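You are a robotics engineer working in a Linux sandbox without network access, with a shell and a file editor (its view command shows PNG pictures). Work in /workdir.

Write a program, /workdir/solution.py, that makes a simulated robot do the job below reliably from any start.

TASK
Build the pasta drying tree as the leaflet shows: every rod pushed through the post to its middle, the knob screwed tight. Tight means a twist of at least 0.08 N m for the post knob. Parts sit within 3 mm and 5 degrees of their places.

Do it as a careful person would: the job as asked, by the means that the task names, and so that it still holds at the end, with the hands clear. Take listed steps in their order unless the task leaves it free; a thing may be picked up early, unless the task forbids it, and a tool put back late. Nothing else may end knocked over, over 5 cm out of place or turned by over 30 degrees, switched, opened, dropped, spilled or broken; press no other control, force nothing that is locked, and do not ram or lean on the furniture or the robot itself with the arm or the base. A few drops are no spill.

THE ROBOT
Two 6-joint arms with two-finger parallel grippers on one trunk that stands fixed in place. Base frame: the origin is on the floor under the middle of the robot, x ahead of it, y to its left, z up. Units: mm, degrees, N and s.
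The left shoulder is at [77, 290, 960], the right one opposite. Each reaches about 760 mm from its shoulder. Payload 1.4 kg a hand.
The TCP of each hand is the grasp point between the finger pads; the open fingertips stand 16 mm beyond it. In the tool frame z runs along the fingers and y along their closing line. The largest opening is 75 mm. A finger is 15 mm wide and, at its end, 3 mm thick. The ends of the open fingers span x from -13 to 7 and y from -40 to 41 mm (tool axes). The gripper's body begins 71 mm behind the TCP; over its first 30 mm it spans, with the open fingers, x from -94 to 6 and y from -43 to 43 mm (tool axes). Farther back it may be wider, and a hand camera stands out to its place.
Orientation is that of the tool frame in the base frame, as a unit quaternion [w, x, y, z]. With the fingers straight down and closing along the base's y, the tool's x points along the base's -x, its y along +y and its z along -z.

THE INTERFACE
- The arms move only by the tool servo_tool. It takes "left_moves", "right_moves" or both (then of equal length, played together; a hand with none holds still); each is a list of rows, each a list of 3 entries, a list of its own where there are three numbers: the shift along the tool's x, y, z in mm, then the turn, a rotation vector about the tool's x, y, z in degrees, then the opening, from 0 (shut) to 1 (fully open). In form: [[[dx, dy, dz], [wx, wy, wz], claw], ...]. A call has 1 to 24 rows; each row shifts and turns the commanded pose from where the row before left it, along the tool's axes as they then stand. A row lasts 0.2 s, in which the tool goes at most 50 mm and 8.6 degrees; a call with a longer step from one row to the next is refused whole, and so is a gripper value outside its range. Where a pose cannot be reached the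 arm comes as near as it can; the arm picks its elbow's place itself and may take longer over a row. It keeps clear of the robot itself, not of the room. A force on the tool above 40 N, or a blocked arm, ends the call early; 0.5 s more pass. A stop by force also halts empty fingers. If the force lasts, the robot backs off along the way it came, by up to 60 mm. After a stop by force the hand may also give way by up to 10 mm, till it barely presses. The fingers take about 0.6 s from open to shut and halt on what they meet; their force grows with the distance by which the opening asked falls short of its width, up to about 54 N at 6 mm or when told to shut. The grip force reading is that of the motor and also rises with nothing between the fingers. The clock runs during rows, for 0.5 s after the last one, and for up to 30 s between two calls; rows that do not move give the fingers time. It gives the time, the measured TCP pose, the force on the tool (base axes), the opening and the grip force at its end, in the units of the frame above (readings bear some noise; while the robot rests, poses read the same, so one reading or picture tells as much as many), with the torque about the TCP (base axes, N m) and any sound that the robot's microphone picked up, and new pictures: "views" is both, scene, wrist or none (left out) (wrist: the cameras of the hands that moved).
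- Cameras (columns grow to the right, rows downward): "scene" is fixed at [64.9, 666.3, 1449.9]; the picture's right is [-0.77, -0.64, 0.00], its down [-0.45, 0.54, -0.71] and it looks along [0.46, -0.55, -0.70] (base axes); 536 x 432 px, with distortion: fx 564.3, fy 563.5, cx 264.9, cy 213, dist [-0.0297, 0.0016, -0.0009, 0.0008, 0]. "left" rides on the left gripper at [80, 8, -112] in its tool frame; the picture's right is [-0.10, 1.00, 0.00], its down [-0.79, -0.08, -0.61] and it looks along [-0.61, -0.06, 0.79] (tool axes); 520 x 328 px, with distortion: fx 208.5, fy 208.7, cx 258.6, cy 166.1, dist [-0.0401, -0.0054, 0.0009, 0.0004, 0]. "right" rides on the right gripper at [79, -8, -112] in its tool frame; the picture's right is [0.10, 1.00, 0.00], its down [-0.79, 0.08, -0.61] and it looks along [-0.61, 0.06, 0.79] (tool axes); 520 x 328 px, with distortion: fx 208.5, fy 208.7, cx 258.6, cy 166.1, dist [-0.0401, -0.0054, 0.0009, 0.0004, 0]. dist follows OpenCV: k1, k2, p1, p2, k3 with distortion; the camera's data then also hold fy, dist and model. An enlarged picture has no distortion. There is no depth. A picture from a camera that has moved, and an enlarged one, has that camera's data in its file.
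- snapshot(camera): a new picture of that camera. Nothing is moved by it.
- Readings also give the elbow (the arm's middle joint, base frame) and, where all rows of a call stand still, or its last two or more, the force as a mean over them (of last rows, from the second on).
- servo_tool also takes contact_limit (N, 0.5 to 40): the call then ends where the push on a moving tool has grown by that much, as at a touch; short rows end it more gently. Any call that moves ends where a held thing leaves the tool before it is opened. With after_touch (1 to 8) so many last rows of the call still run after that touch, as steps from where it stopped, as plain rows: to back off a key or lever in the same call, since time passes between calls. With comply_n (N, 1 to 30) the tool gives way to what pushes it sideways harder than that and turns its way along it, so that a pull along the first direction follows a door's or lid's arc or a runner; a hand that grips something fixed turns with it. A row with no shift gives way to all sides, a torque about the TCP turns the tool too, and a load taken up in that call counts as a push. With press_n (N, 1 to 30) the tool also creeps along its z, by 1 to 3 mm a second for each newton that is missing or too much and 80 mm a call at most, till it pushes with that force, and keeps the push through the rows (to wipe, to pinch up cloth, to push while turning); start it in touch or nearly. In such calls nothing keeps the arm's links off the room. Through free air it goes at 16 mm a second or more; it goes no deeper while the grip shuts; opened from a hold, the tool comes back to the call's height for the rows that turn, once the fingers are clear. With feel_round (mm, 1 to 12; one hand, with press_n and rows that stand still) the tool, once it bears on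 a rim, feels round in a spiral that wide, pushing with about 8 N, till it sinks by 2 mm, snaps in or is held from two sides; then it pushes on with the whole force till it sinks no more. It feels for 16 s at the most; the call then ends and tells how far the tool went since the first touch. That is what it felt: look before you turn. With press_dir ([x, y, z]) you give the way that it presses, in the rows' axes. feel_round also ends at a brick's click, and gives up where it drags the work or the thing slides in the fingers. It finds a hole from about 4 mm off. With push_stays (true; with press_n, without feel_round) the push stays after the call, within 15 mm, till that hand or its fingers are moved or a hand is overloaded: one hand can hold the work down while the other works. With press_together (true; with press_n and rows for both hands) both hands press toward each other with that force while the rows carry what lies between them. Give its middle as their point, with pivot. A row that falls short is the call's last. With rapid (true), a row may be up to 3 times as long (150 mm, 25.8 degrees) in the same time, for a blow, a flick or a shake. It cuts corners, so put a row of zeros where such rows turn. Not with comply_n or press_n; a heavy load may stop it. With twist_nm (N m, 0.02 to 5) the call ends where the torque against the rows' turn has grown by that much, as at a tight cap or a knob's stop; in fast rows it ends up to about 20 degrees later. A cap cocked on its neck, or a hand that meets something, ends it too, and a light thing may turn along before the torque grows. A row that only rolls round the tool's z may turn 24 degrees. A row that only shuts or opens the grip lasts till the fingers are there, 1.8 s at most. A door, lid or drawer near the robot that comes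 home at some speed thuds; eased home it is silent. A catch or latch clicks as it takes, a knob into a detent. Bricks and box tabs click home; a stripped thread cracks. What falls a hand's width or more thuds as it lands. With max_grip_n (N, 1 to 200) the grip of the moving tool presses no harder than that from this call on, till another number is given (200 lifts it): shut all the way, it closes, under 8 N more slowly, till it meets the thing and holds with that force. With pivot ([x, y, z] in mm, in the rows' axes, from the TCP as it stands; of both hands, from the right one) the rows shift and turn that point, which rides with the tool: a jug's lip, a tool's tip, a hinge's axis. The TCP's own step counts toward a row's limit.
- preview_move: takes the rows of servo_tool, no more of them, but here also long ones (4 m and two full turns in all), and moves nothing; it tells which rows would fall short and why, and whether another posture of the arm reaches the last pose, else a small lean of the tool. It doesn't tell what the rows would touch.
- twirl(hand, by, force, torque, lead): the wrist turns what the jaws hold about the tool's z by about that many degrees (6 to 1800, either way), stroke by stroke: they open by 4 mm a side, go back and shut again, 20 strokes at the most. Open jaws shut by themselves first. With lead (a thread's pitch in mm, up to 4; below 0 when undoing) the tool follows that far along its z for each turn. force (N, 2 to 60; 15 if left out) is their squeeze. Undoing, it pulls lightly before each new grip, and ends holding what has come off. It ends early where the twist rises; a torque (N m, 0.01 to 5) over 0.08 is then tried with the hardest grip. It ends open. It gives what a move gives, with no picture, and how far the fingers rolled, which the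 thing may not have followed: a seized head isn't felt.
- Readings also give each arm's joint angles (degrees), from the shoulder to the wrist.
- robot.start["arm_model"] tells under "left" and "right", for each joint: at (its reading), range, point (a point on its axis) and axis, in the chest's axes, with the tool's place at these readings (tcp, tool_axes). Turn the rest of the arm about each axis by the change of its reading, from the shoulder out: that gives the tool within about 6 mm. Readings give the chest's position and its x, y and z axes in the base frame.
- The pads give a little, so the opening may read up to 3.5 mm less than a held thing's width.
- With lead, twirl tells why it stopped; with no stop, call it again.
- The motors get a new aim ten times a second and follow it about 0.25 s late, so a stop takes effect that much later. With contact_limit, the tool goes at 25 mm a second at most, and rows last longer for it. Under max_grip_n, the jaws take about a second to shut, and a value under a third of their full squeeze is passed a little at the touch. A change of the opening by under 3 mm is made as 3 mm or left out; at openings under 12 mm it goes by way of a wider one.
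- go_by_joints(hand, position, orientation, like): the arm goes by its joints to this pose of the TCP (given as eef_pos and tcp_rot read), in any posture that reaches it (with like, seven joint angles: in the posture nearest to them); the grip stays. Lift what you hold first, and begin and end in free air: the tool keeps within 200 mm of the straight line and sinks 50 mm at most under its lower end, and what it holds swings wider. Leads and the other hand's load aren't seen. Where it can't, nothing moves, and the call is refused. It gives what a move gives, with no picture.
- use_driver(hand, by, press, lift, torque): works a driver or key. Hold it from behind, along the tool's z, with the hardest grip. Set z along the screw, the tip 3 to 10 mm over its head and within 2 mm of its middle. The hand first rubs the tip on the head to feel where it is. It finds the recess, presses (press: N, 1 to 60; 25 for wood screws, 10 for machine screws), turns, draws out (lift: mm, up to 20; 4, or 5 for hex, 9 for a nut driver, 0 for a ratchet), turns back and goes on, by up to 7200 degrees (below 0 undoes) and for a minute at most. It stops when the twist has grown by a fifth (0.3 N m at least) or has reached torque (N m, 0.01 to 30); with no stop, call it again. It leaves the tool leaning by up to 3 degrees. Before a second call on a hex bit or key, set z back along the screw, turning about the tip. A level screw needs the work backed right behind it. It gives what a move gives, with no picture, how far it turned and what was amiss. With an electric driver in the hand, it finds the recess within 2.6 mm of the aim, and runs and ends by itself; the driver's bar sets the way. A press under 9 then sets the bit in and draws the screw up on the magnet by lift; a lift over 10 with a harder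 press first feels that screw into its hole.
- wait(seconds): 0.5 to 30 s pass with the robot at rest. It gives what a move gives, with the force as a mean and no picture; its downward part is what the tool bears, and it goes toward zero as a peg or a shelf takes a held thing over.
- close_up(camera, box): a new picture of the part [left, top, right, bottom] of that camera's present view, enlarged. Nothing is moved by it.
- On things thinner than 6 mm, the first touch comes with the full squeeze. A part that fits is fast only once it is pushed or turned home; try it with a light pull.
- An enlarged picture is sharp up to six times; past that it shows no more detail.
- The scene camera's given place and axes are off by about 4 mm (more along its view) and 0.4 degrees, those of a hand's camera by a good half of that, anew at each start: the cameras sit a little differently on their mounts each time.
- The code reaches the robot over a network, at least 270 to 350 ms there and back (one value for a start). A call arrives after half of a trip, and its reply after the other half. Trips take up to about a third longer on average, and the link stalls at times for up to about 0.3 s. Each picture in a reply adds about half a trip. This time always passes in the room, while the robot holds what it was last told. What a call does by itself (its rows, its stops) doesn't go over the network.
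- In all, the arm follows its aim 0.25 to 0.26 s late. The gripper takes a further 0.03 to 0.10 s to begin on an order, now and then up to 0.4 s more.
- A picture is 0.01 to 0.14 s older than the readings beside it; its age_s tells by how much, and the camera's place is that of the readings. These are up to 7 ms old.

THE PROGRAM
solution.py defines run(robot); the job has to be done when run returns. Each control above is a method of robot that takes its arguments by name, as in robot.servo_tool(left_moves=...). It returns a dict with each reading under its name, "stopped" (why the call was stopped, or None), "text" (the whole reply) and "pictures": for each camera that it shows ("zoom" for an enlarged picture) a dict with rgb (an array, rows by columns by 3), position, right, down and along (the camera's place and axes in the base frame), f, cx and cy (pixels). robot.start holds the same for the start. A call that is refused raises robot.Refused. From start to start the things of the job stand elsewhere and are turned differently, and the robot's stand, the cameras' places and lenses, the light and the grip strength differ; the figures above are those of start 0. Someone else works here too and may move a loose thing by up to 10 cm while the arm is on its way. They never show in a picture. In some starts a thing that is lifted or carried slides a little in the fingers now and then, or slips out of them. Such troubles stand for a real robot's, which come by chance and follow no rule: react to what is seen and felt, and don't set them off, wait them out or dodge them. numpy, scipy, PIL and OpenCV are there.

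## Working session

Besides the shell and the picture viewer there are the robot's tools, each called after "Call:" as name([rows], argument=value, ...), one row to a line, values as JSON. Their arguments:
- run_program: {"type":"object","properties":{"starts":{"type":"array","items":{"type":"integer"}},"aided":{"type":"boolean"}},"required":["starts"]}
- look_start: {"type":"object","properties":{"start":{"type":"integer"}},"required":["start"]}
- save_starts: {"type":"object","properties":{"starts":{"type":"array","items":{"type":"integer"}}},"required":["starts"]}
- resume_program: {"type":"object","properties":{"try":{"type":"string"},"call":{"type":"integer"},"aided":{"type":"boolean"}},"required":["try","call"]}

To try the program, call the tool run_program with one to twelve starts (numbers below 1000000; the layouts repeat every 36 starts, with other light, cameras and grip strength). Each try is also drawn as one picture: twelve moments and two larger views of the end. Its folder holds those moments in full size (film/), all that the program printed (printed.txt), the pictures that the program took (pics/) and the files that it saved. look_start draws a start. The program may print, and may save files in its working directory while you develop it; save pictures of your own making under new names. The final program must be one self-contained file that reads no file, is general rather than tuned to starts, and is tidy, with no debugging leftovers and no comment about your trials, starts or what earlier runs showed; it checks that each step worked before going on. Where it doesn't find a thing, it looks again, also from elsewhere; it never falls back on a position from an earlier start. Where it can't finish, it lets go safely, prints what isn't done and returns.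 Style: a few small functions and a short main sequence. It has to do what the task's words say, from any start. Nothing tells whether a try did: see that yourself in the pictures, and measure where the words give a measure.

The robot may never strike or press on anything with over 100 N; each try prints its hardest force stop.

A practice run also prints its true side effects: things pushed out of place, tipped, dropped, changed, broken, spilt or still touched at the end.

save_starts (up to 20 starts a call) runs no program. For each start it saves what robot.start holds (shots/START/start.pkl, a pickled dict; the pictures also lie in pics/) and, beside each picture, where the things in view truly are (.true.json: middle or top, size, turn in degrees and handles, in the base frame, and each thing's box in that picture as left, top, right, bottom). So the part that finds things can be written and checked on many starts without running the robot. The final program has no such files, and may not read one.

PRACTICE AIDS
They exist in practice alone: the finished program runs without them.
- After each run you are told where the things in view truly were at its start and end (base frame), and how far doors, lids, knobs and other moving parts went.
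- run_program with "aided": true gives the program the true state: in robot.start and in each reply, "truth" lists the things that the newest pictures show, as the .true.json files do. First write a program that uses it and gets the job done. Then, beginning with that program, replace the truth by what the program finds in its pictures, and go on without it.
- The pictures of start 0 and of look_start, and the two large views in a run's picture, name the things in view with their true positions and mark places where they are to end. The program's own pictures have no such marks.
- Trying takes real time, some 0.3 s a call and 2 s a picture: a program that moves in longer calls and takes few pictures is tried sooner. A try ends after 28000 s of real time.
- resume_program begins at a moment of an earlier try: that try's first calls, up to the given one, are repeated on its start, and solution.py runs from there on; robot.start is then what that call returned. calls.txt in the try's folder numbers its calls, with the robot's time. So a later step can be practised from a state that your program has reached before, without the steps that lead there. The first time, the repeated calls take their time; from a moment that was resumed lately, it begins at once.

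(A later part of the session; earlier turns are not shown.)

```bash
cd /workdir; cat src/m6*
```

```text
# ---------------------------------------------------------------- picking and placing

# A goal lists the poses that a held part has to go through: where it is wanted, a free one before that, and more.
Plan = collections.namedtuple("Plan", "merit arm grasp goal pose", defaults=[None] * 4)


def best_of(plans):
    return max(plans, key=lambda plan: plan.merit, default=Plan(-99))


def alike(cell, part, pose):
    """The poses in which a part looks the same as in this one."""
    if part in cell.rods:
        return [frame(pose[:3, 3], -Z, end * pose[:3, 2]) for end in (1, -1)]
    return [pose @ turn(Z, a) for a in range(0, 360, 15 if part is cell.knob else 180)]


def goals_over(cell, part, place):
    """The goals for a part that is to be lowered onto a place."""
    return [[pose, lifted(pose, 47)] for pose in alike(cell, part, place)]


def gripped(cell, part, pose):
    """The pose of a lying part once the fingers have closed on it: they set a foot level that lies on an edge."""
    return pose @ turn(X, -heading(pose[2, 2:0:-1])) if part in (cell.lower, cell.cross) else pose


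def raised(tool):
    """Where a tool goes with what it has picked up: upward, and out from under the trunk."""
    return shift(max(0, 230 - tool[0, 3]), 0, 50) @ tool


def uses_of(cell, part, grasps, goals):
    """For each arm and grasp that can serve one of the goals, the plan that does so best."""
    def plan(arm, grasp, goal):
        tools = [pose @ grasp for pose in goal]
        clear = [backed(tool, CLEAR) for tool in tools[:2]]
        merit = cell.merit(arm, tools + clear, obstacles, part.opening)
        if merit > 0:
            load = carried(inv(grasp), part.balls)
            merit = min(merit, cell.merit(arm, [tools[1], clear[1]], obstacles, part.opening, load))
        return Plan(merit, arm, grasp, goal)

    obstacles = cell.things(part)
    holds = [(part.on, inv(part.lies))] if isinstance(part.on, Arm) else itertools.product(cell.arms, grasps)
    uses = [best_of(plan(arm, grasp, goal) for goal in goals) for arm, grasp in holds]
    return [use for use in uses if use.merit > 0]


def best_pick(cell, part, place, uses):
    """The one of these uses for which the part is best picked up at a place."""
    if isinstance(part.on, Arm):
        return best_of(uses)
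    obstacles, plans = cell.things(part), []
    for use, pose in itertools.product(uses, alike(cell, part, place)):
        tool = gripped(cell, part, pose) @ use.grasp
        ease = cell.merit(use.arm, [tool, backed(tool, 60), raised(tool)], obstacles, part.opening)
        plans.append(use._replace(merit=.9 * min(ease, use.merit) + .1 * max(ease, use.merit), pose=pose))
    return best_of(plans)


def pickable(cell, part, grasps):
    """The grasps with which one of the hands can take a part where it lies."""
    return [g for g in grasps if best_pick(cell, part, part.pose, [Plan(99, arm, g) for arm in cell.arms]).merit > 0]


def gripping(arm):
    return -5 < arm.width - arm.holds.width < 3


def check_grip(arm):
    if not gripping(arm):
        raise Trouble(f"the {arm.holds.name} is not in the hand")


def pick(cell, part, plan):
    def tool():
        pose = gripped(cell, part, part.pose) @ plan.grasp
        tips = apply(pose, grid((-10, 5), (-part.opening / 2, part.opening / 2), [16]))
        return lifted(pose, max(0, BOARD_Z + 1.5 - tips[:, 2].min()))

    arm = plan.arm
    part.put(plan.pose)
    cell.park(arm.partner)
    arm.opening = part.opening
    cell.travel(arm, backed(tool(), 60))
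    observe(cell, [arm.look()], part)
    arm.glide(backed(tool(), 24))
    observe(cell, [arm.look()], part)
    arm.glide(tool(), step=5)
    arm.settle(tool(), 2)
    arm.set_fingers(0, max_grip_n=part.grip)
    astray = untwist(inv(arm.tool) @ part.pose @ plan.grasp) * [1, 0, 1, 0, 1, 0]     # the fingers centre it
    part.put(arm.tool @ twist(astray) @ inv(plan.grasp), arm)
    check_grip(arm)
    arm.way_out = raised(arm.tool)
    arm.glide(lifted(arm.tool, 15), arm.way_out, step=8)
    check_grip(arm)
    observe(cell, [arm.look()], part)


def put_down(cell, part, place):
    arm = part.on
    cell.travel(arm, lifted(place, 45) @ inv(part.lies))
    observe(cell, [arm.look()], part)
    arm.glide(lifted(place, 12) @ inv(part.lies), lifted(place, -3) @ inv(part.lies), step=4)
    check_grip(arm)
    part.put(shift((part.pose - place)[:3, 3] * [1, 1, 0]) @ place)
    arm.set_fingers(part.opening)
    arm.glide(backed(arm.tool, CLEAR))
    observe(cell, [arm.look()], part)


def free_places(cell, part, keep_clear):
    """Places on the board where a part would lie clear of the other things, each with the room round it."""
    obstacles = np.vstack([cell.things(part), keep_clear])
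    for x, y, yaw, spin in cell.random.uniform((-150, -170, -180, -45), (100, 250, 180, 45), (3000, 4)):
        place = cell.board @ shift(x, y, 0) @ turn(Z, yaw) @ part.resting
        if part is cell.post:
            place = place @ turn(Z, heading(part.pose[2, :2]) + spin)
        balls = carried(place, part.balls)
        x, y, _ = apply(inv(cell.board), balls[:, :3]).T
        if -152 < x.min() and x.max() < 104 and -175 < y.min() and y.max() < 255:
            if (room := gap(balls, obstacles)) > 18:
                yield place, room


def set_aside(cell, part, keep_clear, uses=()):
    """Lays a part down elsewhere, if possible where it can be picked up for one of the uses."""
    held = isinstance(part.on, Arm)
    with supposing(part, part.pose):
        places = [(min(20, best_pick(cell, part, place, uses).merit) + min(room, 60) / 4, place)
                  for place, room in itertools.islice(free_places(cell, part, keep_clear), 60)]
    grasps, plans = pickable(cell, part, part.grasps), []
    for worth, place in sorted(places, key=lambda option: -option[0]):
        goals = goals_over(cell, part, place)[:None if held else 1]
        plan = best_pick(cell, part, part.pose, uses_of(cell, part, grasps, goals))
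        if plan.merit > 0:
            plans.append(plan._replace(merit=min(plan.merit, 20) + worth))
        if len(plans) == 8:
            break
    if not plans:
        raise Trouble(f"the {part.name} cannot be moved")
    if not held:
        pick(cell, part, best_of(plans))
    put_down(cell, part, best_of(plans).goal[0])


@contextlib.contextmanager
def supposing(part, pose):
    """Lets a part count as lying there, or nowhere, for the sake of a plan."""
    lies, on = part.lies, part.on
    part.lies, part.on = pose, None
    yield
    part.lies, part.on = lies, on


def round_the_tree(cell):
    return np.array([[*cell.site[:3, 3], 130]])


def fetch(cell, part, grasps, goals):
    """Takes a part so that it can be brought to one of the goals, and gives that goal."""
    for arm in cell.arms:
        if arm.holds and arm.holds is not part:
            set_aside(cell, arm.holds, round_the_tree(cell))
    for _ in range(4):
        plan = best_pick(cell, part, part.pose, uses_of(cell, part, grasps, goals))
        log('fetch', part.name, plan.arm and plan.arm.name, round(plan.merit, 1), plan.arm and untwist(plan.grasp)) #dev
        if plan.merit > 0:
            if not isinstance(part.on, Arm):
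                pick(cell, part, plan)
            return plan.goal
        if part is not cell.knob and not part.on:
            with supposing(cell.knob, None):
                plan = best_pick(cell, part, part.pose, uses_of(cell, part, grasps, goals))
        if plan.merit > 0:
            hand = plan.arm.balls(plan.arm.ik(plan.pose @ plan.grasp))
            set_aside(cell, cell.knob, np.vstack([round_the_tree(cell), hand]))
        else:
            with supposing(part, part.pose):
                uses = uses_of(cell, part, grasps, goals)
            set_aside(cell, part, round_the_tree(cell) if part is cell.knob else NOTHING, uses)
    raise Trouble(f"the {part.name} cannot be brought to its place")


# ---------------------------------------------------------------- fitting parts together

class Joint:
    """A held part whose nose has to go into a mouth on another part; both have their z along that way."""

    def __init__(self, cell, part, nose, base, goal, depth):
        self.cell, self.part, self.nose, self.base, self.goal, self.depth = cell, part, nose, base, goal, depth
        self.arm, self.eye = part.on, part.on.partner
        self.mouth_on_base = inv(base.pose) @ backed(goal[0] @ nose, depth)

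    @property
    def mouth(self):
        return self.base.pose @ self.mouth_on_base

    @property
    def error(self):
        return untwist(inv(self.mouth) @ self.part.pose @ self.nose)

    def tool_at(self, depth, lean=np.eye(4)):
        return self.mouth @ lean @ shift(0, 0, depth) @ inv(self.part.lies @ self.nose)

    def station_eye(self, ways):
        """Takes the other hand's camera to where it sees the mouth from one of these directions."""
        watch(self.cell, self.arm, [pose @ inv(self.part.lies) for pose in self.goal], self.part.opening,
              apply(self.mouth, [0, 0, -8]), ways, carried(self.goal[0], self.part.balls))

    def see(self, guesses=()):
        check_grip(self.arm)
        views = [self.arm.look(), self.eye.look(), self.eye.look(round_about(self.mouth[:3, 3], 45))]
        observe(self.cell, views, self.base, self.part, guesses=guesses)
        log('   joint', self.error, self.arm.force) #dev

    def line_up(self, gap, tolerance, lean=np.eye(4)):
        """Brings the nose squarely before the mouth."""
        arm = self.arm
        run_up = arm.run_up(self.tool_at(-gap - 12, lean), self.tool_at(-gap, lean))
        lags = [untwist(inv(arm.tool) @ arm.wanted)]
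        for k in range(16):
            spare = 0 if k and norm(self.error[:2]) < 3 else 3
            arm.close_in(self.tool_at(-gap - spare, lean) @ twist(np.mean(lags[-3:], 0)), run_up)
            lags.append(untwist(inv(arm.tool) @ arm.wanted))
            log('   by readings', self.error) #dev
            if not spare and norm(self.error[:2]) < tolerance + .05 * k:
                self.see()
                if norm(self.error[:2]) < tolerance + .05 * k:
                    return
        raise Trouble(f"the {self.part.name} cannot be lined up")

    def seat(self, play):
        """Feels the way into the mouth, which takes hold after some play, and presses the part home lightly."""
        arm, way, stalls = self.arm, self.mouth[:3, 2], 0
        arm.glide(shift(way * (play + 7 - self.error[2])) @ arm.wanted, step=2)
        self.see()
        before = play + .5
        while self.error[2] < self.depth - 1.2:
            depth, entered = self.error[2], self.error[2] > play + 2
            if depth > before + 1.5:
                wriggle = [self.tool_at(min(depth + 8, self.depth + 1), turn(Z, a)) for a in (0, 1.5, -1.5, 0)]
            elif (stalls := stalls + 1) > 3:
                raise Trouble(f"the {self.part.name} does not go in")
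            else:
                arm.press = (self.part.lies @ self.nose)[:3, 3], (2.5 if entered else 1.2) * way
                wriggle = [self.tool_at(depth + 3, shift(stalls * ray) @ turn(Z, 2.5 * ray[0]))
                           for ray in [0 * Z, *circle(6), 0 * Z]]
            arm.glide(*wriggle, step=2 if arm.press else 4)
            arm.press, before = None, depth
            self.see()
        arm.glide(self.tool_at(self.depth + 2), step=2)

    def let_go(self):
        self.part.put(self.mouth @ shift(0, 0, self.error[2]) @ inv(self.nose), self.base)
        self.arm.set_fingers(self.part.opening)


def slot_in(cell, part, grasps, base, home, nose, depth, play=0):
    """Fetches a part and lowers it into its place on the base; gives the pose in which it then sits."""
    goal = fetch(cell, part, grasps, goals_over(cell, part, base.pose @ home))
    joint = Joint(cell, part, shift(0, 0, nose) @ turn(X, 180), base, goal, depth)
    cell.travel(joint.arm, joint.tool_at(-22))
    own_sight = level((joint.mouth - joint.arm.tool @ joint.arm.camera)[:3, 3])
    corners = [(base.pose @ turn(Z, a))[:3, 0] for a in (45, 135, 225, 315)]
    joint.station_eye([corner + .6 * Z for corner in corners if abs(corner @ own_sight) < .85])
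    joint.see()
    joint.line_up(2, .8)
    joint.seat(play)
    joint.let_go()
    joint.arm.glide(backed(joint.arm.tool, CLEAR))
    observe(cell, [joint.arm.look(), joint.eye.look()], base, part)
    log('   seated', joint.error) #dev
    if abs(joint.error[2] - depth) > 2:
        raise Trouble(f"the {part.name} does not sit in its place")
    return joint.mouth @ shift(0, 0, depth) @ inv(joint.nose)
```

```bash
cd /workdir; cat src/m1* src/m3*
```

```text
"""Builds the pasta drying tree: two feet, the post, eight rods and the knob.

Poses are 4 x 4 matrices in the base frame; units are mm, degrees, N and s.
Parts are measured by fitting their known outlines to edges in the pictures.
"""
import collections
import contextlib
import copy
import functools
import itertools

import cv2
import numpy as np
from numpy.linalg import inv, norm
from scipy.optimize import least_squares
from scipy.spatial.distance import cdist
from scipy.spatial.transform import Rotation


class Trouble(Exception):
    """A step did not work."""


class Missing(Trouble):
    """A part is not where it was last seen."""

    def __init__(self, part):
        super().__init__(f"the {part.name} is not where it was")
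        self.part = part


# ---------------------------------------------------------------- frames

X, Y, Z = np.eye(3)


def shift(*p):
    T = np.eye(4)
    T[:3, 3] = p[0] if len(p) == 1 else p
    return T


def turn(axis, degrees):
    """A turn about an axis; an array of angles gives an array of poses."""
    vector = np.multiply.outer(np.radians(degrees), np.asarray(axis, float))
    T = np.zeros(vector.shape[:-1] + (4, 4)) + np.eye(4)
    T[..., :3, :3] = cv2.Rodrigues(vector)[0] if vector.ndim == 1 else Rotation.from_rotvec(vector).as_matrix()
    return T


def twist(v):
    return shift(v[:3]) @ turn(v[3:6], 1)


def untwist(T):
    return np.r_[T[:3, 3], Rotation.from_matrix(T[:3, :3]).as_rotvec(degrees=True)]


def between(A, B, part):
    """The pose part of the way from A to B."""
    return A @ twist(part * untwist(inv(A) @ B))


def frame(origin, x, z):
    """The pose with this origin and z axis whose x axis is nearest to x."""
    T = shift(origin)
    y = unit(np.cross(z, x))
    T[:3, :3] = np.column_stack([np.cross(y, unit(z)), y, unit(z)])
    return T


def lifted(pose, height):
    return shift(0, 0, height) @ pose


def backed(pose, distance):
    return pose @ shift(0, 0, -distance)


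def apply(T, points):
    return np.asarray(points) @ T[:3, :3].T + T[:3, 3]


def unit(v):
    return v / np.maximum(norm(v, axis=-1, keepdims=True), 1e-9)


def level(v):
    return unit(v * [1, 1, 0])


def heading(v):
    return np.degrees(np.arctan2(v[1], v[0]))


def wrap(degrees, period=360):
    return (degrees + period / 2) % period - period / 2


def ramp(x, low, high):
    return np.clip((x - low) / (high - low), 0, 1)


def grid(*axes):
    return np.array(list(itertools.product(*axes)), float)


# ---------------------------------------------------------------- the kit

TABLE_Z, BOARD_Z = 740, 752
RACK_Y = (-195, -235, -275, -315, -355, 275, 315, 355)
RACK = [shift(0, y, 13) @ turn(Y, 90) for y in RACK_Y]     # rods, in the board's frame
CRADLE = frame([138, 143, 22], Z, -Y)                      # the post, in the board's frame
POST_R, POST_TOP, TENON = 18, 290, 22                      # the post's origin is at its shoulder
ROUNDING = 1                                               # of the wood's edges
HOLES = [shift(0, 0, 130 + 20 * i) @ turn(Z, a) @ turn(Y, 90)
         for i, a in enumerate((0, 90, 45, 135, 22.5, 112.5, 67.5, 157.5))]
ROD_R, ROD_END, ROD_RING = 5, 140, 26
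KNOB = [(12, 0), (12, 13)], [(11, 13.5), (17, 20), (17, 29), (15, 32.5), (8, 38)]   # radius and height

# An outline is a table with a row for each edge point: place, tangent (anticlockwise
# round the thing as the eye sees it), the kind of edge, and whether the eye can see it.
WOOD, PALE, DARK, BLUE, CREASE, GREY = range(6)


def edges(points, tangents, kind, seen=True):
    n = len(points)
    return np.column_stack([points, np.broadcast_to(tangents, (n, 3)),
                            np.broadcast_to(kind, n), np.broadcast_to(seen, n)])


def moved(T, outline):
    return np.column_stack([apply(T, outline[:, :3]), outline[:, 3:6] @ T[:3, :3].T, outline[:, 6:]])


def seen_at(T, shape):
    """The outline of a shape that has the pose T in the eye's frame."""
    return moved(T, shape(inv(T)[:3, 3]))


def line(a, b, n):
    return np.linspace(a, b, n + 2)[1:-1]


def circle(n):
    t = np.arange(n) * 2 * np.pi / n
    return np.column_stack([np.cos(t), np.sin(t), 0 * t])


def ridge(points, n1, n2, eye, kind, radius=0):
    """The edge, rounded to a radius, between two faces with the normals n1 and n2."""
    a, b = ((unit(eye - points) * n).sum(1, keepdims=True) for n in (n1, n2))
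    front, back = np.maximum(a, b)[:, 0], np.minimum(a, b)[:, 0]
    bulge = unit(np.where(a * b > 0, n1 + n2, n1 * np.abs(b) + n2 * np.abs(a)))
    return edges(points + radius * (bulge - n1 - n2), np.cross(n1, n2) * np.sign(a - b),
                 np.where(back > 0, CREASE, kind), (front > .1) & ((back < 0) | (back > .15)))


def flanks(r, z0, z1, n, eye, kind):
    """The two sides of a cylinder along z."""
    spread = np.degrees(np.arccos(min(1, r / norm(eye[:2]))))
    feet = [(s, r * turn(Z, heading(eye) + s * spread)[:3, 0]) for s in (1, -1)]
    return np.vstack([edges(line(p + z0 * Z, p + z1 * Z, n), s * Z, kind) for s, p in feet])


def block(low, high, counts, eye, kind):
    corner, out = np.array([low, high], float), []
    for (k, i, j), a, b in itertools.product(((0, 1, 2), (1, 2, 0), (2, 0, 1)), (0, 1), (0, 1)):
        ends = corner.copy()
        ends[:, i], ends[:, j] = corner[a, i], corner[b, j]
        out.append(ridge(line(*ends, counts[k]), np.eye(3)[i] * (2 * a - 1),
                         np.eye(3)[j] * (2 * b - 1), eye, kind, ROUNDING))
    return np.vstack(out)


def only(outline, keep):
    outline[:, 7] *= keep
    return outline


def behind_block(points, eye, low, high):
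    """Whether a block lies between each point and the eye."""
    ray = eye - points
    a, b = ((np.array(corner) - points) / np.where(np.abs(ray) < 1e-6, 1e-6, ray) for corner in (low, high))
    return np.maximum(np.minimum(a, b).max(1), 0) < np.maximum(a, b).min(1)


def behind_balls(points, eye, balls):
    """Whether one of the balls lies between each point and the eye."""
    ray, reach = unit(points - eye), norm(points - eye, axis=1)
    along = np.clip(ray @ (balls[:, :3] - eye).T, 0, reach[:, None] - 6)
    square = ((balls[:, :3] - eye) ** 2).sum(1) - 2 * along * (ray @ (balls[:, :3] - eye).T) + along ** 2
    return (square < balls[:, 3] ** 2).any(1)


def turned_shape(profiles, eye, n, kind):
    """The outline of convex bodies turned about z."""
    to_eye = inv(frame(eye, X + .3 * Y + .1 * Z, -eye))

    def flat(points):
        local = apply(to_eye, points)
        return np.float32(local[:, :2] / local[:, 2:] * 1e3)

    bodies = [np.vstack([r * circle(48) + z * Z for r, z in profile]) for profile in profiles]
    hulls = [b[cv2.convexHull(flat(b), clockwise=True, returnPoints=False)[:, 0]] for b in bodies]
    out = []
    for hull in hulls:
        side = np.roll(hull, -1, 0) - hull
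        run = np.r_[0, np.cumsum(norm(np.roll(flat(hull), -1, 0) - flat(hull), axis=1))]
        k, part = np.divmod(np.interp(np.arange(n) / n * run[-1], run, np.arange(len(run))), 1)
        points = hull[k.astype(int)] + part[:, None] * side[k.astype(int)]
        others = [flat(h) for h in hulls if h is not hull]
        free = [all(cv2.pointPolygonTest(h, tuple(p.tolist()), False) < 0 for h in others) for p in flat(points)]
        out.append(edges(points, unit(side[k.astype(int)]), kind, free))
    return np.vstack(out)


def fingers_shape(eye):
    """The open fingers in the tool's frame, as the hand's own camera sees them."""
    sides = [([-5.2, 37.5, 14.9], [-43.3, 37.5, -40.5]), ([8.4, 43.9, -15.4], [7.2, 40.8, 7]),
             ([9.2, 58.4, -52.4], [8.4, 43.9, -15.4])]
    return np.vstack([edges(line(a, b, 10) * [1, s, 1], s * unit(np.subtract(b, a)) * [1, s, 1], GREY)
                      for a, b in sides for s in (1, -1)])


def knob_shape(eye):
    return turned_shape(KNOB, eye, 40, WOOD)


def board_shape(eye):
    plate = block([-170, -400, -12], [170, 400, 0], (14, 36, 0), eye, BLUE)
    rods = [moved(T, rod_shape(apply(inv(T), eye), 12)) for T in RACK]
    post = moved(CRADLE, post_shape(apply(inv(CRADLE), eye), 16, 4))
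    return np.vstack([only(plate, plate[:, 6] == BLUE), post] + rods)


def foot_shape(eye, notch_up):
    """A foot along x, about its middle."""
    out = []
    for low, high in ((-110, -22.4), (22.4, 110)):
        b = block([low, -22, -12], [high, 22, 12], (14, 7, 2), eye, WOOD)
        at_notch = np.abs(b[:, 0]) < 23.5
        b[at_notch, 6] = CREASE
        out.append(only(b, ~at_notch | notch_up & (b[:, 2] > 10.9)))
    top = 0 if notch_up else 12
    u, v = (12.4, 8.4) if notch_up else (8.4, 12.4)
    for s in (1, -1):
        out.append(ridge(line([-22, 22 * s, top], [22, 22 * s, top], 6), Z, s * Y, eye, WOOD, ROUNDING))
        out.append(edges(line([s * u, -v, top], [s * u, v, top], 5), s * Y, DARK, eye[2] > top))
        out.append(edges(line([-u, s * v, top], [u, s * v, top], 5), -s * X, DARK, eye[2] > top))
    out = np.vstack(out)
    return only(out, ~(behind_block(out[:, :3], eye, [-109, -21, -11], [-23.5, 21, 11])
                       | behind_block(out[:, :3], eye, [23.5, -21, -11], [109, 21, 11])))


def feet_shape(eye):
    """Both feet when they are joined, with the cross foot along x."""
    out = []
    for T, notch_up in ((np.eye(4), False), (turn(Z, 90), True)):
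        own_eye = apply(inv(T), eye)
        foot = foot_shape(own_eye, notch_up)
        mortise = (foot[:, 6] == DARK) & (foot[:, 2] > 11)
        free = ~behind_block(foot[:, :3], own_eye, [-23.5, -110, -12], [23.5, 110, 12.5])
        out.append(moved(T, only(foot, mortise | free)))
    return np.vstack(out)


def post_shape(eye, along=50, round_hole=12):
    out = [flanks(POST_R, 0, POST_TOP, along, eye, WOOD)]
    c = circle(2 * round_hole)
    for z, up in ((0, -Z), (POST_TOP, Z)):
        rim = ridge(POST_R * c + z * Z, c, up, eye, WOOD, ROUNDING)
        out.append(only(rim, rim[:, 6] == WOOD))
    c = circle(round_hole)
    mouth = 5.27 * c + np.outer(np.sqrt(POST_R ** 2 - (5.27 * c[:, 1]) ** 2), Z)
    normal = mouth * [0, 1, 1] / POST_R
    for hole, flip in itertools.product(HOLES, (0, 180)):
        T = hole @ turn(X, flip)
        facing = (unit(apply(inv(T), eye) - mouth) * normal).sum(1)
        out.append(moved(T, edges(mouth, np.cross(normal, c), DARK, facing > .25)))
    tenon = block([-12, -8, -TENON], [12, 8, 0], (round_hole // 2,) * 3, eye, WOOD)
    ray = eye - tenon[:, :3]
    at_shoulder = tenon[:, :2] - ray[:, :2] * tenon[:, 2:3] / ray[:, 2:]
    out.append(only(tenon, (tenon[:, 2] < -.5) & ((eye[2] < 0) | (norm(at_shoulder, axis=1) > POST_R + 1))))
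    return np.vstack(out)


def rod_shape(eye, along=70):
    """A rod along z, about its middle."""
    c, out = circle(max(6, along // 4)), [flanks(ROD_R, 2 - ROD_END, ROD_END - 2, along, eye, PALE)]
    for s in (1, -1):
        tip = ridge(3.2 * c + s * ROD_END * Z, unit(c + s * Z), s * Z, eye, PALE)
        out.append(only(tip, tip[:, 6] == PALE))
    for ring, s in itertools.product((ROD_RING, -ROD_RING), (1, -1)):
        points = ROD_R * c + (ring + s) * Z
        out.append(edges(points, np.cross(c, s * Z), DARK, (unit(eye - points) * c).sum(1) > .45))
    return np.vstack(out)


# ---------------------------------------------------------------- the arms

JOINT_RANGE = np.array([(-146, 95), (-86, 116), (16, 173), (-86, 86), (4, 176), (-116, 116)])
DEAD_BAND = np.array([.3, .9, .55, .5, .4, .45])           # how far friction lets a joint trail
STIFFNESS = np.array([80, 80, 80, 10, 10, 10]) * np.radians(1)     # of the joints, in N m a degree
FLANGE = shift(166.3, 0, -44) @ turn(Y, 90)
FULL_OPEN = 75
CLEAR = 55                                                 # how far a hand backs away from what it has touched


def chain(a, b, radius, end_radius=None):
    """Balls (x, y, z, radius) that fill a rod from a to b."""
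    ends = np.array([[*a, radius], [*b, end_radius or radius]], float)
    return np.linspace(*ends, int(norm(ends[0, :3] - ends[1, :3]) / max(6, ends[:, 3].min())) + 2)


def carried(T, balls):
    out = np.einsum("...ij,nj->...ni", T[..., :3, :3], balls[:, :3]) + T[..., None, :3, 3]
    return np.concatenate([out, np.broadcast_to(balls[:, 3:], out.shape[:-1] + (1,))], -1)


def hand_pose(place, azimuth, pitch, roll=0):
    """The tool pointing that way and that far down; at no roll its camera hangs below it."""
    return shift(place) @ turn(Z, azimuth) @ turn(Y, 90 + pitch) @ turn(Z, roll)


UPPER_ARM = chain([0, 0, 60], [0, 0, 264], 42)
FOREARM = np.vstack([chain([0, 0, 0], [50, 0, 60], 42), chain([70, 0, 60], [245, 0, 60], 36)])
WRIST = np.vstack([chain([0, 0, 0], [74, 0, 50], 38), chain([74, 0, 0], [74, 0, 50], 38)])


def hand_balls(opening, side):
    balls = [chain([-44, 0, -160], [-44, 0, -105], 34), chain([0, 0, -126], [70, 6 * side, -122], 12),
             [[86, 8 * side, -120, 22]]]
    for s in (1, -1):
        y = s * opening / 2
        balls += [chain([-74, 23 * s, -84], [-14, 23 * s, -84], 24),
                  chain([-3, y + 2 * s, 10], [-6, y + 7 * s, -58], 7, 13),
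                  chain([-16, y + 4 * s, -12], [-46, y + 7 * s, -48], 9, 14),
                  chain([-30, y + 8 * s, -60], [-84, y + 5 * s, -66], 14)]
    return np.vstack(balls)


class Arm:
    """One arm with its hand and camera. Joint angles and poses are true ones, not as read."""

    def __init__(self, robot, name):
        self.robot, self.name, self.side = robot, name, 1 if name == "left" else -1
        self.base_as_read = shift(60, 300 * self.side, 960)
        self.base = self.usual_base = self.base_as_read     # pictures shift the base to suit the present posture
        self.doubt = 1                                      # of that shift: 1 after a long move, near 0 after a look
        self.offset = np.zeros(6)
        self.take_reading(robot.start)
        self.rest()
        self.rows, self.opening, self.holds, self.partner = [], FULL_OPEN, None, None
        self.press = None                                   # a point in the tool's frame and the force to exert there
        self.way_out = None                                 # a free pose that it can go straight back to
        picture = robot.start["pictures"][name]
        self.camera = self.camera_as_read = inv(self.as_read) @ camera_pose(picture)
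        self.balance = white_balance(picture["rgb"])
        self.wide = View(picture, np.eye(4), self.balance)

    def links(self, q):
        q, s = np.asarray(q, float).T, self.side
        upper = self.base @ turn(Z, -s * q[0]) @ shift(20, 0, 0) @ turn(Y, q[1])
        fore = upper @ shift(0, 0, 264) @ turn(Y, q[2] - 90)
        wrist = fore @ shift(245, 0, 60) @ turn(Y, q[3])
        return upper, fore, wrist, wrist @ shift(74, 0, 0) @ turn(Z, s * (q[4] - 90)) @ turn(X, -s * q[5]) @ FLANGE

    def fk(self, q):
        return self.links(q)[3]

    def ik(self, T):
        """The joint angles for a pose; not a number where it is too far."""
        hand = inv(self.base) @ T @ inv(FLANGE)
        swing = heading(hand[:3, 3])
        hand = turn(Z, -swing) @ hand
        pitch, yaw, roll = Rotation.from_matrix(hand[:3, :3]).as_euler("YZX", degrees=True)
        x, _, z = hand[:3, 3] - [20, 0, 0] - 74 * turn(Y, pitch)[:3, 0]
        a, b, c = 264, np.hypot(245, 60), np.hypot(x, z)
        if not 30 < c < a + b:
            return np.full(6, np.nan)
        lean = heading([z, x]) - np.degrees(np.arccos((a * a + c * c - b * b) / (2 * a * c)))
        bend = heading([245, 60]) + np.degrees(np.arccos((c * c - a * a - b * b) / (2 * a * b)))
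        return np.array([-self.side * swing, lean, bend, wrap(pitch - lean - bend + 90),
                         90 + self.side * yaw, -self.side * roll])

    def slack(self, q):
        """How many degrees the joints are from the ends of their ranges, or how many mm the arm from being straight."""
        read = np.nan_to_num(q, nan=999) - self.offset
        bent = (read[..., 2] - 14) ** 2 / 50
        return np.minimum(np.minimum(read - JOINT_RANGE[:, 0], JOINT_RANGE[:, 1] - read).min(-1), bent)

    def balls(self, q, opening=None, load=np.zeros((0, 4))):
        hand = np.vstack([hand_balls(self.opening if opening is None else opening, self.side), load])
        return np.concatenate([carried(T, b) for T, b in zip(self.links(q), (UPPER_ARM, FOREARM, WRIST, hand))], -2)

    @property
    def load(self):
        return carried(self.holds.lies, self.holds.balls) if self.holds else np.zeros((0, 4))

    def bulk(self):
        return self.balls(self.q, load=self.load)

    def take_reading(self, reply):
        w, x, y, z = reply[self.name + "_tcp_rot"]
        self.as_read = shift(reply[self.name + "_eef_pos"])
        self.as_read[:3, :3] = Rotation.from_quat([x, y, z, w]).as_matrix()
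        self.q_read = self.ik(self.base @ inv(self.base_as_read) @ self.as_read)
        self.width = reply[self.name + "_width"]
        self.force = np.array(reply[self.name + "_wrist_force"]) #dev

    @property
    def q(self):
        return self.q_read + self.offset

    @property
    def tool(self):
        return self.fk(self.q)

    def sag(self, q):
        """How far each joint has to be set off to bear what the hand holds, and to press as it should."""
        loads = [self.press] if self.press else []
        if self.holds:
            loads.append((apply(self.holds.lies, self.holds.balls[:, :3].mean(0)), self.holds.weight * Z))
        tools = self.fk(q + np.eye(7, 6))
        work = sum((tools @ [*point, 1])[:, :3] @ force for point, force in loads) + np.zeros(7)
        return np.degrees(work[:6] - work[6]) / 1000 / STIFFNESS

    def plan(self, path):
        """Adds rows that lead the joints along a path, each a dead band ahead of where it is wanted."""
        for q in np.asarray(path) - self.offset:
            self.lead = np.clip(self.lead + 6 * (q - self.goal), -DEAD_BAND, DEAD_BAND)
            aim = self.base_as_read @ inv(self.base) @ self.fk(q + self.lead + self.sag(q + self.offset))
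            step = untwist(inv(self.aim) @ aim)
            count = int(max(norm(step[:3]) / 48, norm(step[3:]) / 8.3)) + 1
            for left in range(count, 0, -1):
                step = (untwist(inv(self.aim) @ aim) / left).round(4)
                self.rows.append([step[:3].tolist(), step[3:].tolist(), self.opening / FULL_OPEN])
                self.aim = self.aim @ twist(step)
            self.doubt = min(1, self.doubt + np.abs(q - self.goal).max() / 60)
            self.goal = q

    def play(self, path, **options):
        self.plan(path)
        rows, self.rows, self.doubt, fell_short = self.rows, [], max(self.doubt, .3), False
        for first in range(0, len(rows), 24):
            reply = self.robot.servo_tool(**{self.name + "_moves": rows[first:first + 24]}, **options)
            self.take_reading(reply)
            self.partner.take_reading(reply)
            if reply["stopped"]:
                self.rest()
                self.confirm()
                raise Trouble(f"the {self.name} arm was stopped: {reply['stopped']}")
            fell_short |= "out of reach" in reply["text"]
        if fell_short:
            self.confirm()

    def rest(self):
        self.aim, self.goal, self.lead = self.as_read, self.q_read, np.zeros(6)

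    def confirm(self):
        """States the commanded pose outright, for a long chain of steps drifts; failing that, the present pose."""
        for _ in range(2):
            x, y, z, w = Rotation.from_matrix(self.aim[:3, :3]).as_quat()
            try:
                return self.take_reading(self.robot.go_by_joints(
                    hand=self.name, position=self.aim[:3, 3].tolist(), orientation=[w, x, y, z]))
            except self.robot.Refused:
                self.rest()

    @property
    def wanted(self):
        return self.fk(self.goal + self.offset)

    def straight(self, poses, step):
        """Joint angles along straight lines through the poses, so many mm a row."""
        path = []
        for A, B in zip(poses, poses[1:]):
            move = untwist(inv(A) @ B)
            count = int(max(norm(move[:3]), 4 * norm(move[3:])) / step) + 1
            path += [self.ik(A @ twist(move * (k + 1) / count)) for k in range(count)]
        if self.slack(np.array(path)).min() < -1.5:
            raise Trouble(f"out of the {self.name} arm's reach")

    def glide(self, *poses, step=12, **options):
        path = self.straight([self.wanted, *poses], step)
        self.play(np.vstack([path, path[-1]]), **options)

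    def settle(self, pose, tolerance):
        """Makes up for what friction kept the tool short of a pose."""
        for _ in range(3):
            if norm((pose - self.tool)[:3, 3]) > tolerance:
                self.glide(shift((pose - self.tool)[:3, 3] * .8) @ self.wanted)

    def close_in(self, end, run_up):
        """Comes to a pose from a run-up in the joints, so that each stops out of a steady motion."""
        b = self.ik(end)
        out = np.linspace(self.goal + self.offset, b + run_up, 4)[1:]
        self.play(np.vstack([out, np.linspace(b + run_up, b, 6), b]))

    def run_up(self, start, end):
        step = self.ik(start) - self.ik(end)
        return np.copysign(np.maximum(np.abs(step), 1.2), step)

    def sweep(self, *stations):
        """Goes by the joints through the stations, easing in and out."""
        stations = [self.goal + self.offset, *stations]
        path = []
        for a, b in zip(stations, stations[1:]):
            count = int(np.abs(b - a).max() / 5) + 3
            path += [a + (b - a) * (1 - np.cos(np.pi * (k + 1) / count)) / 2 for k in range(count)]
        self.play(path + [path[-1]])

    def set_fingers(self, opening, **options):
        """Opens or shuts the fingers with the joints at ease, so that none of them jumps."""
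        self.goal, self.lead = self.q_read, np.zeros(6)
        self.plan([self.q])
        self.opening = opening
        self.play([self.q] * 2, **options)
        log('  fingers', self.name, opening, self.width) #dev

    def camera_at(self, q_read):
        return self.fk(q_read + self.offset) @ self.camera

    def look(self, at=None):
        """A picture; enlarged to just these points, if any are given."""
        pose = self.camera_at(self.q_read)
        if at is None:
            picture = self.robot.snapshot(camera=self.name)["pictures"][self.name]
        else:
            picture = self.robot.close_up(camera=self.name, box=self.wide.box(apply(inv(pose), at)))["pictures"]["zoom"]
        view = View(picture, pose, self.balance, picture["f"] / self.wide.focal[0])
        view.arm, view.q_read = self, self.q_read
        return view
```

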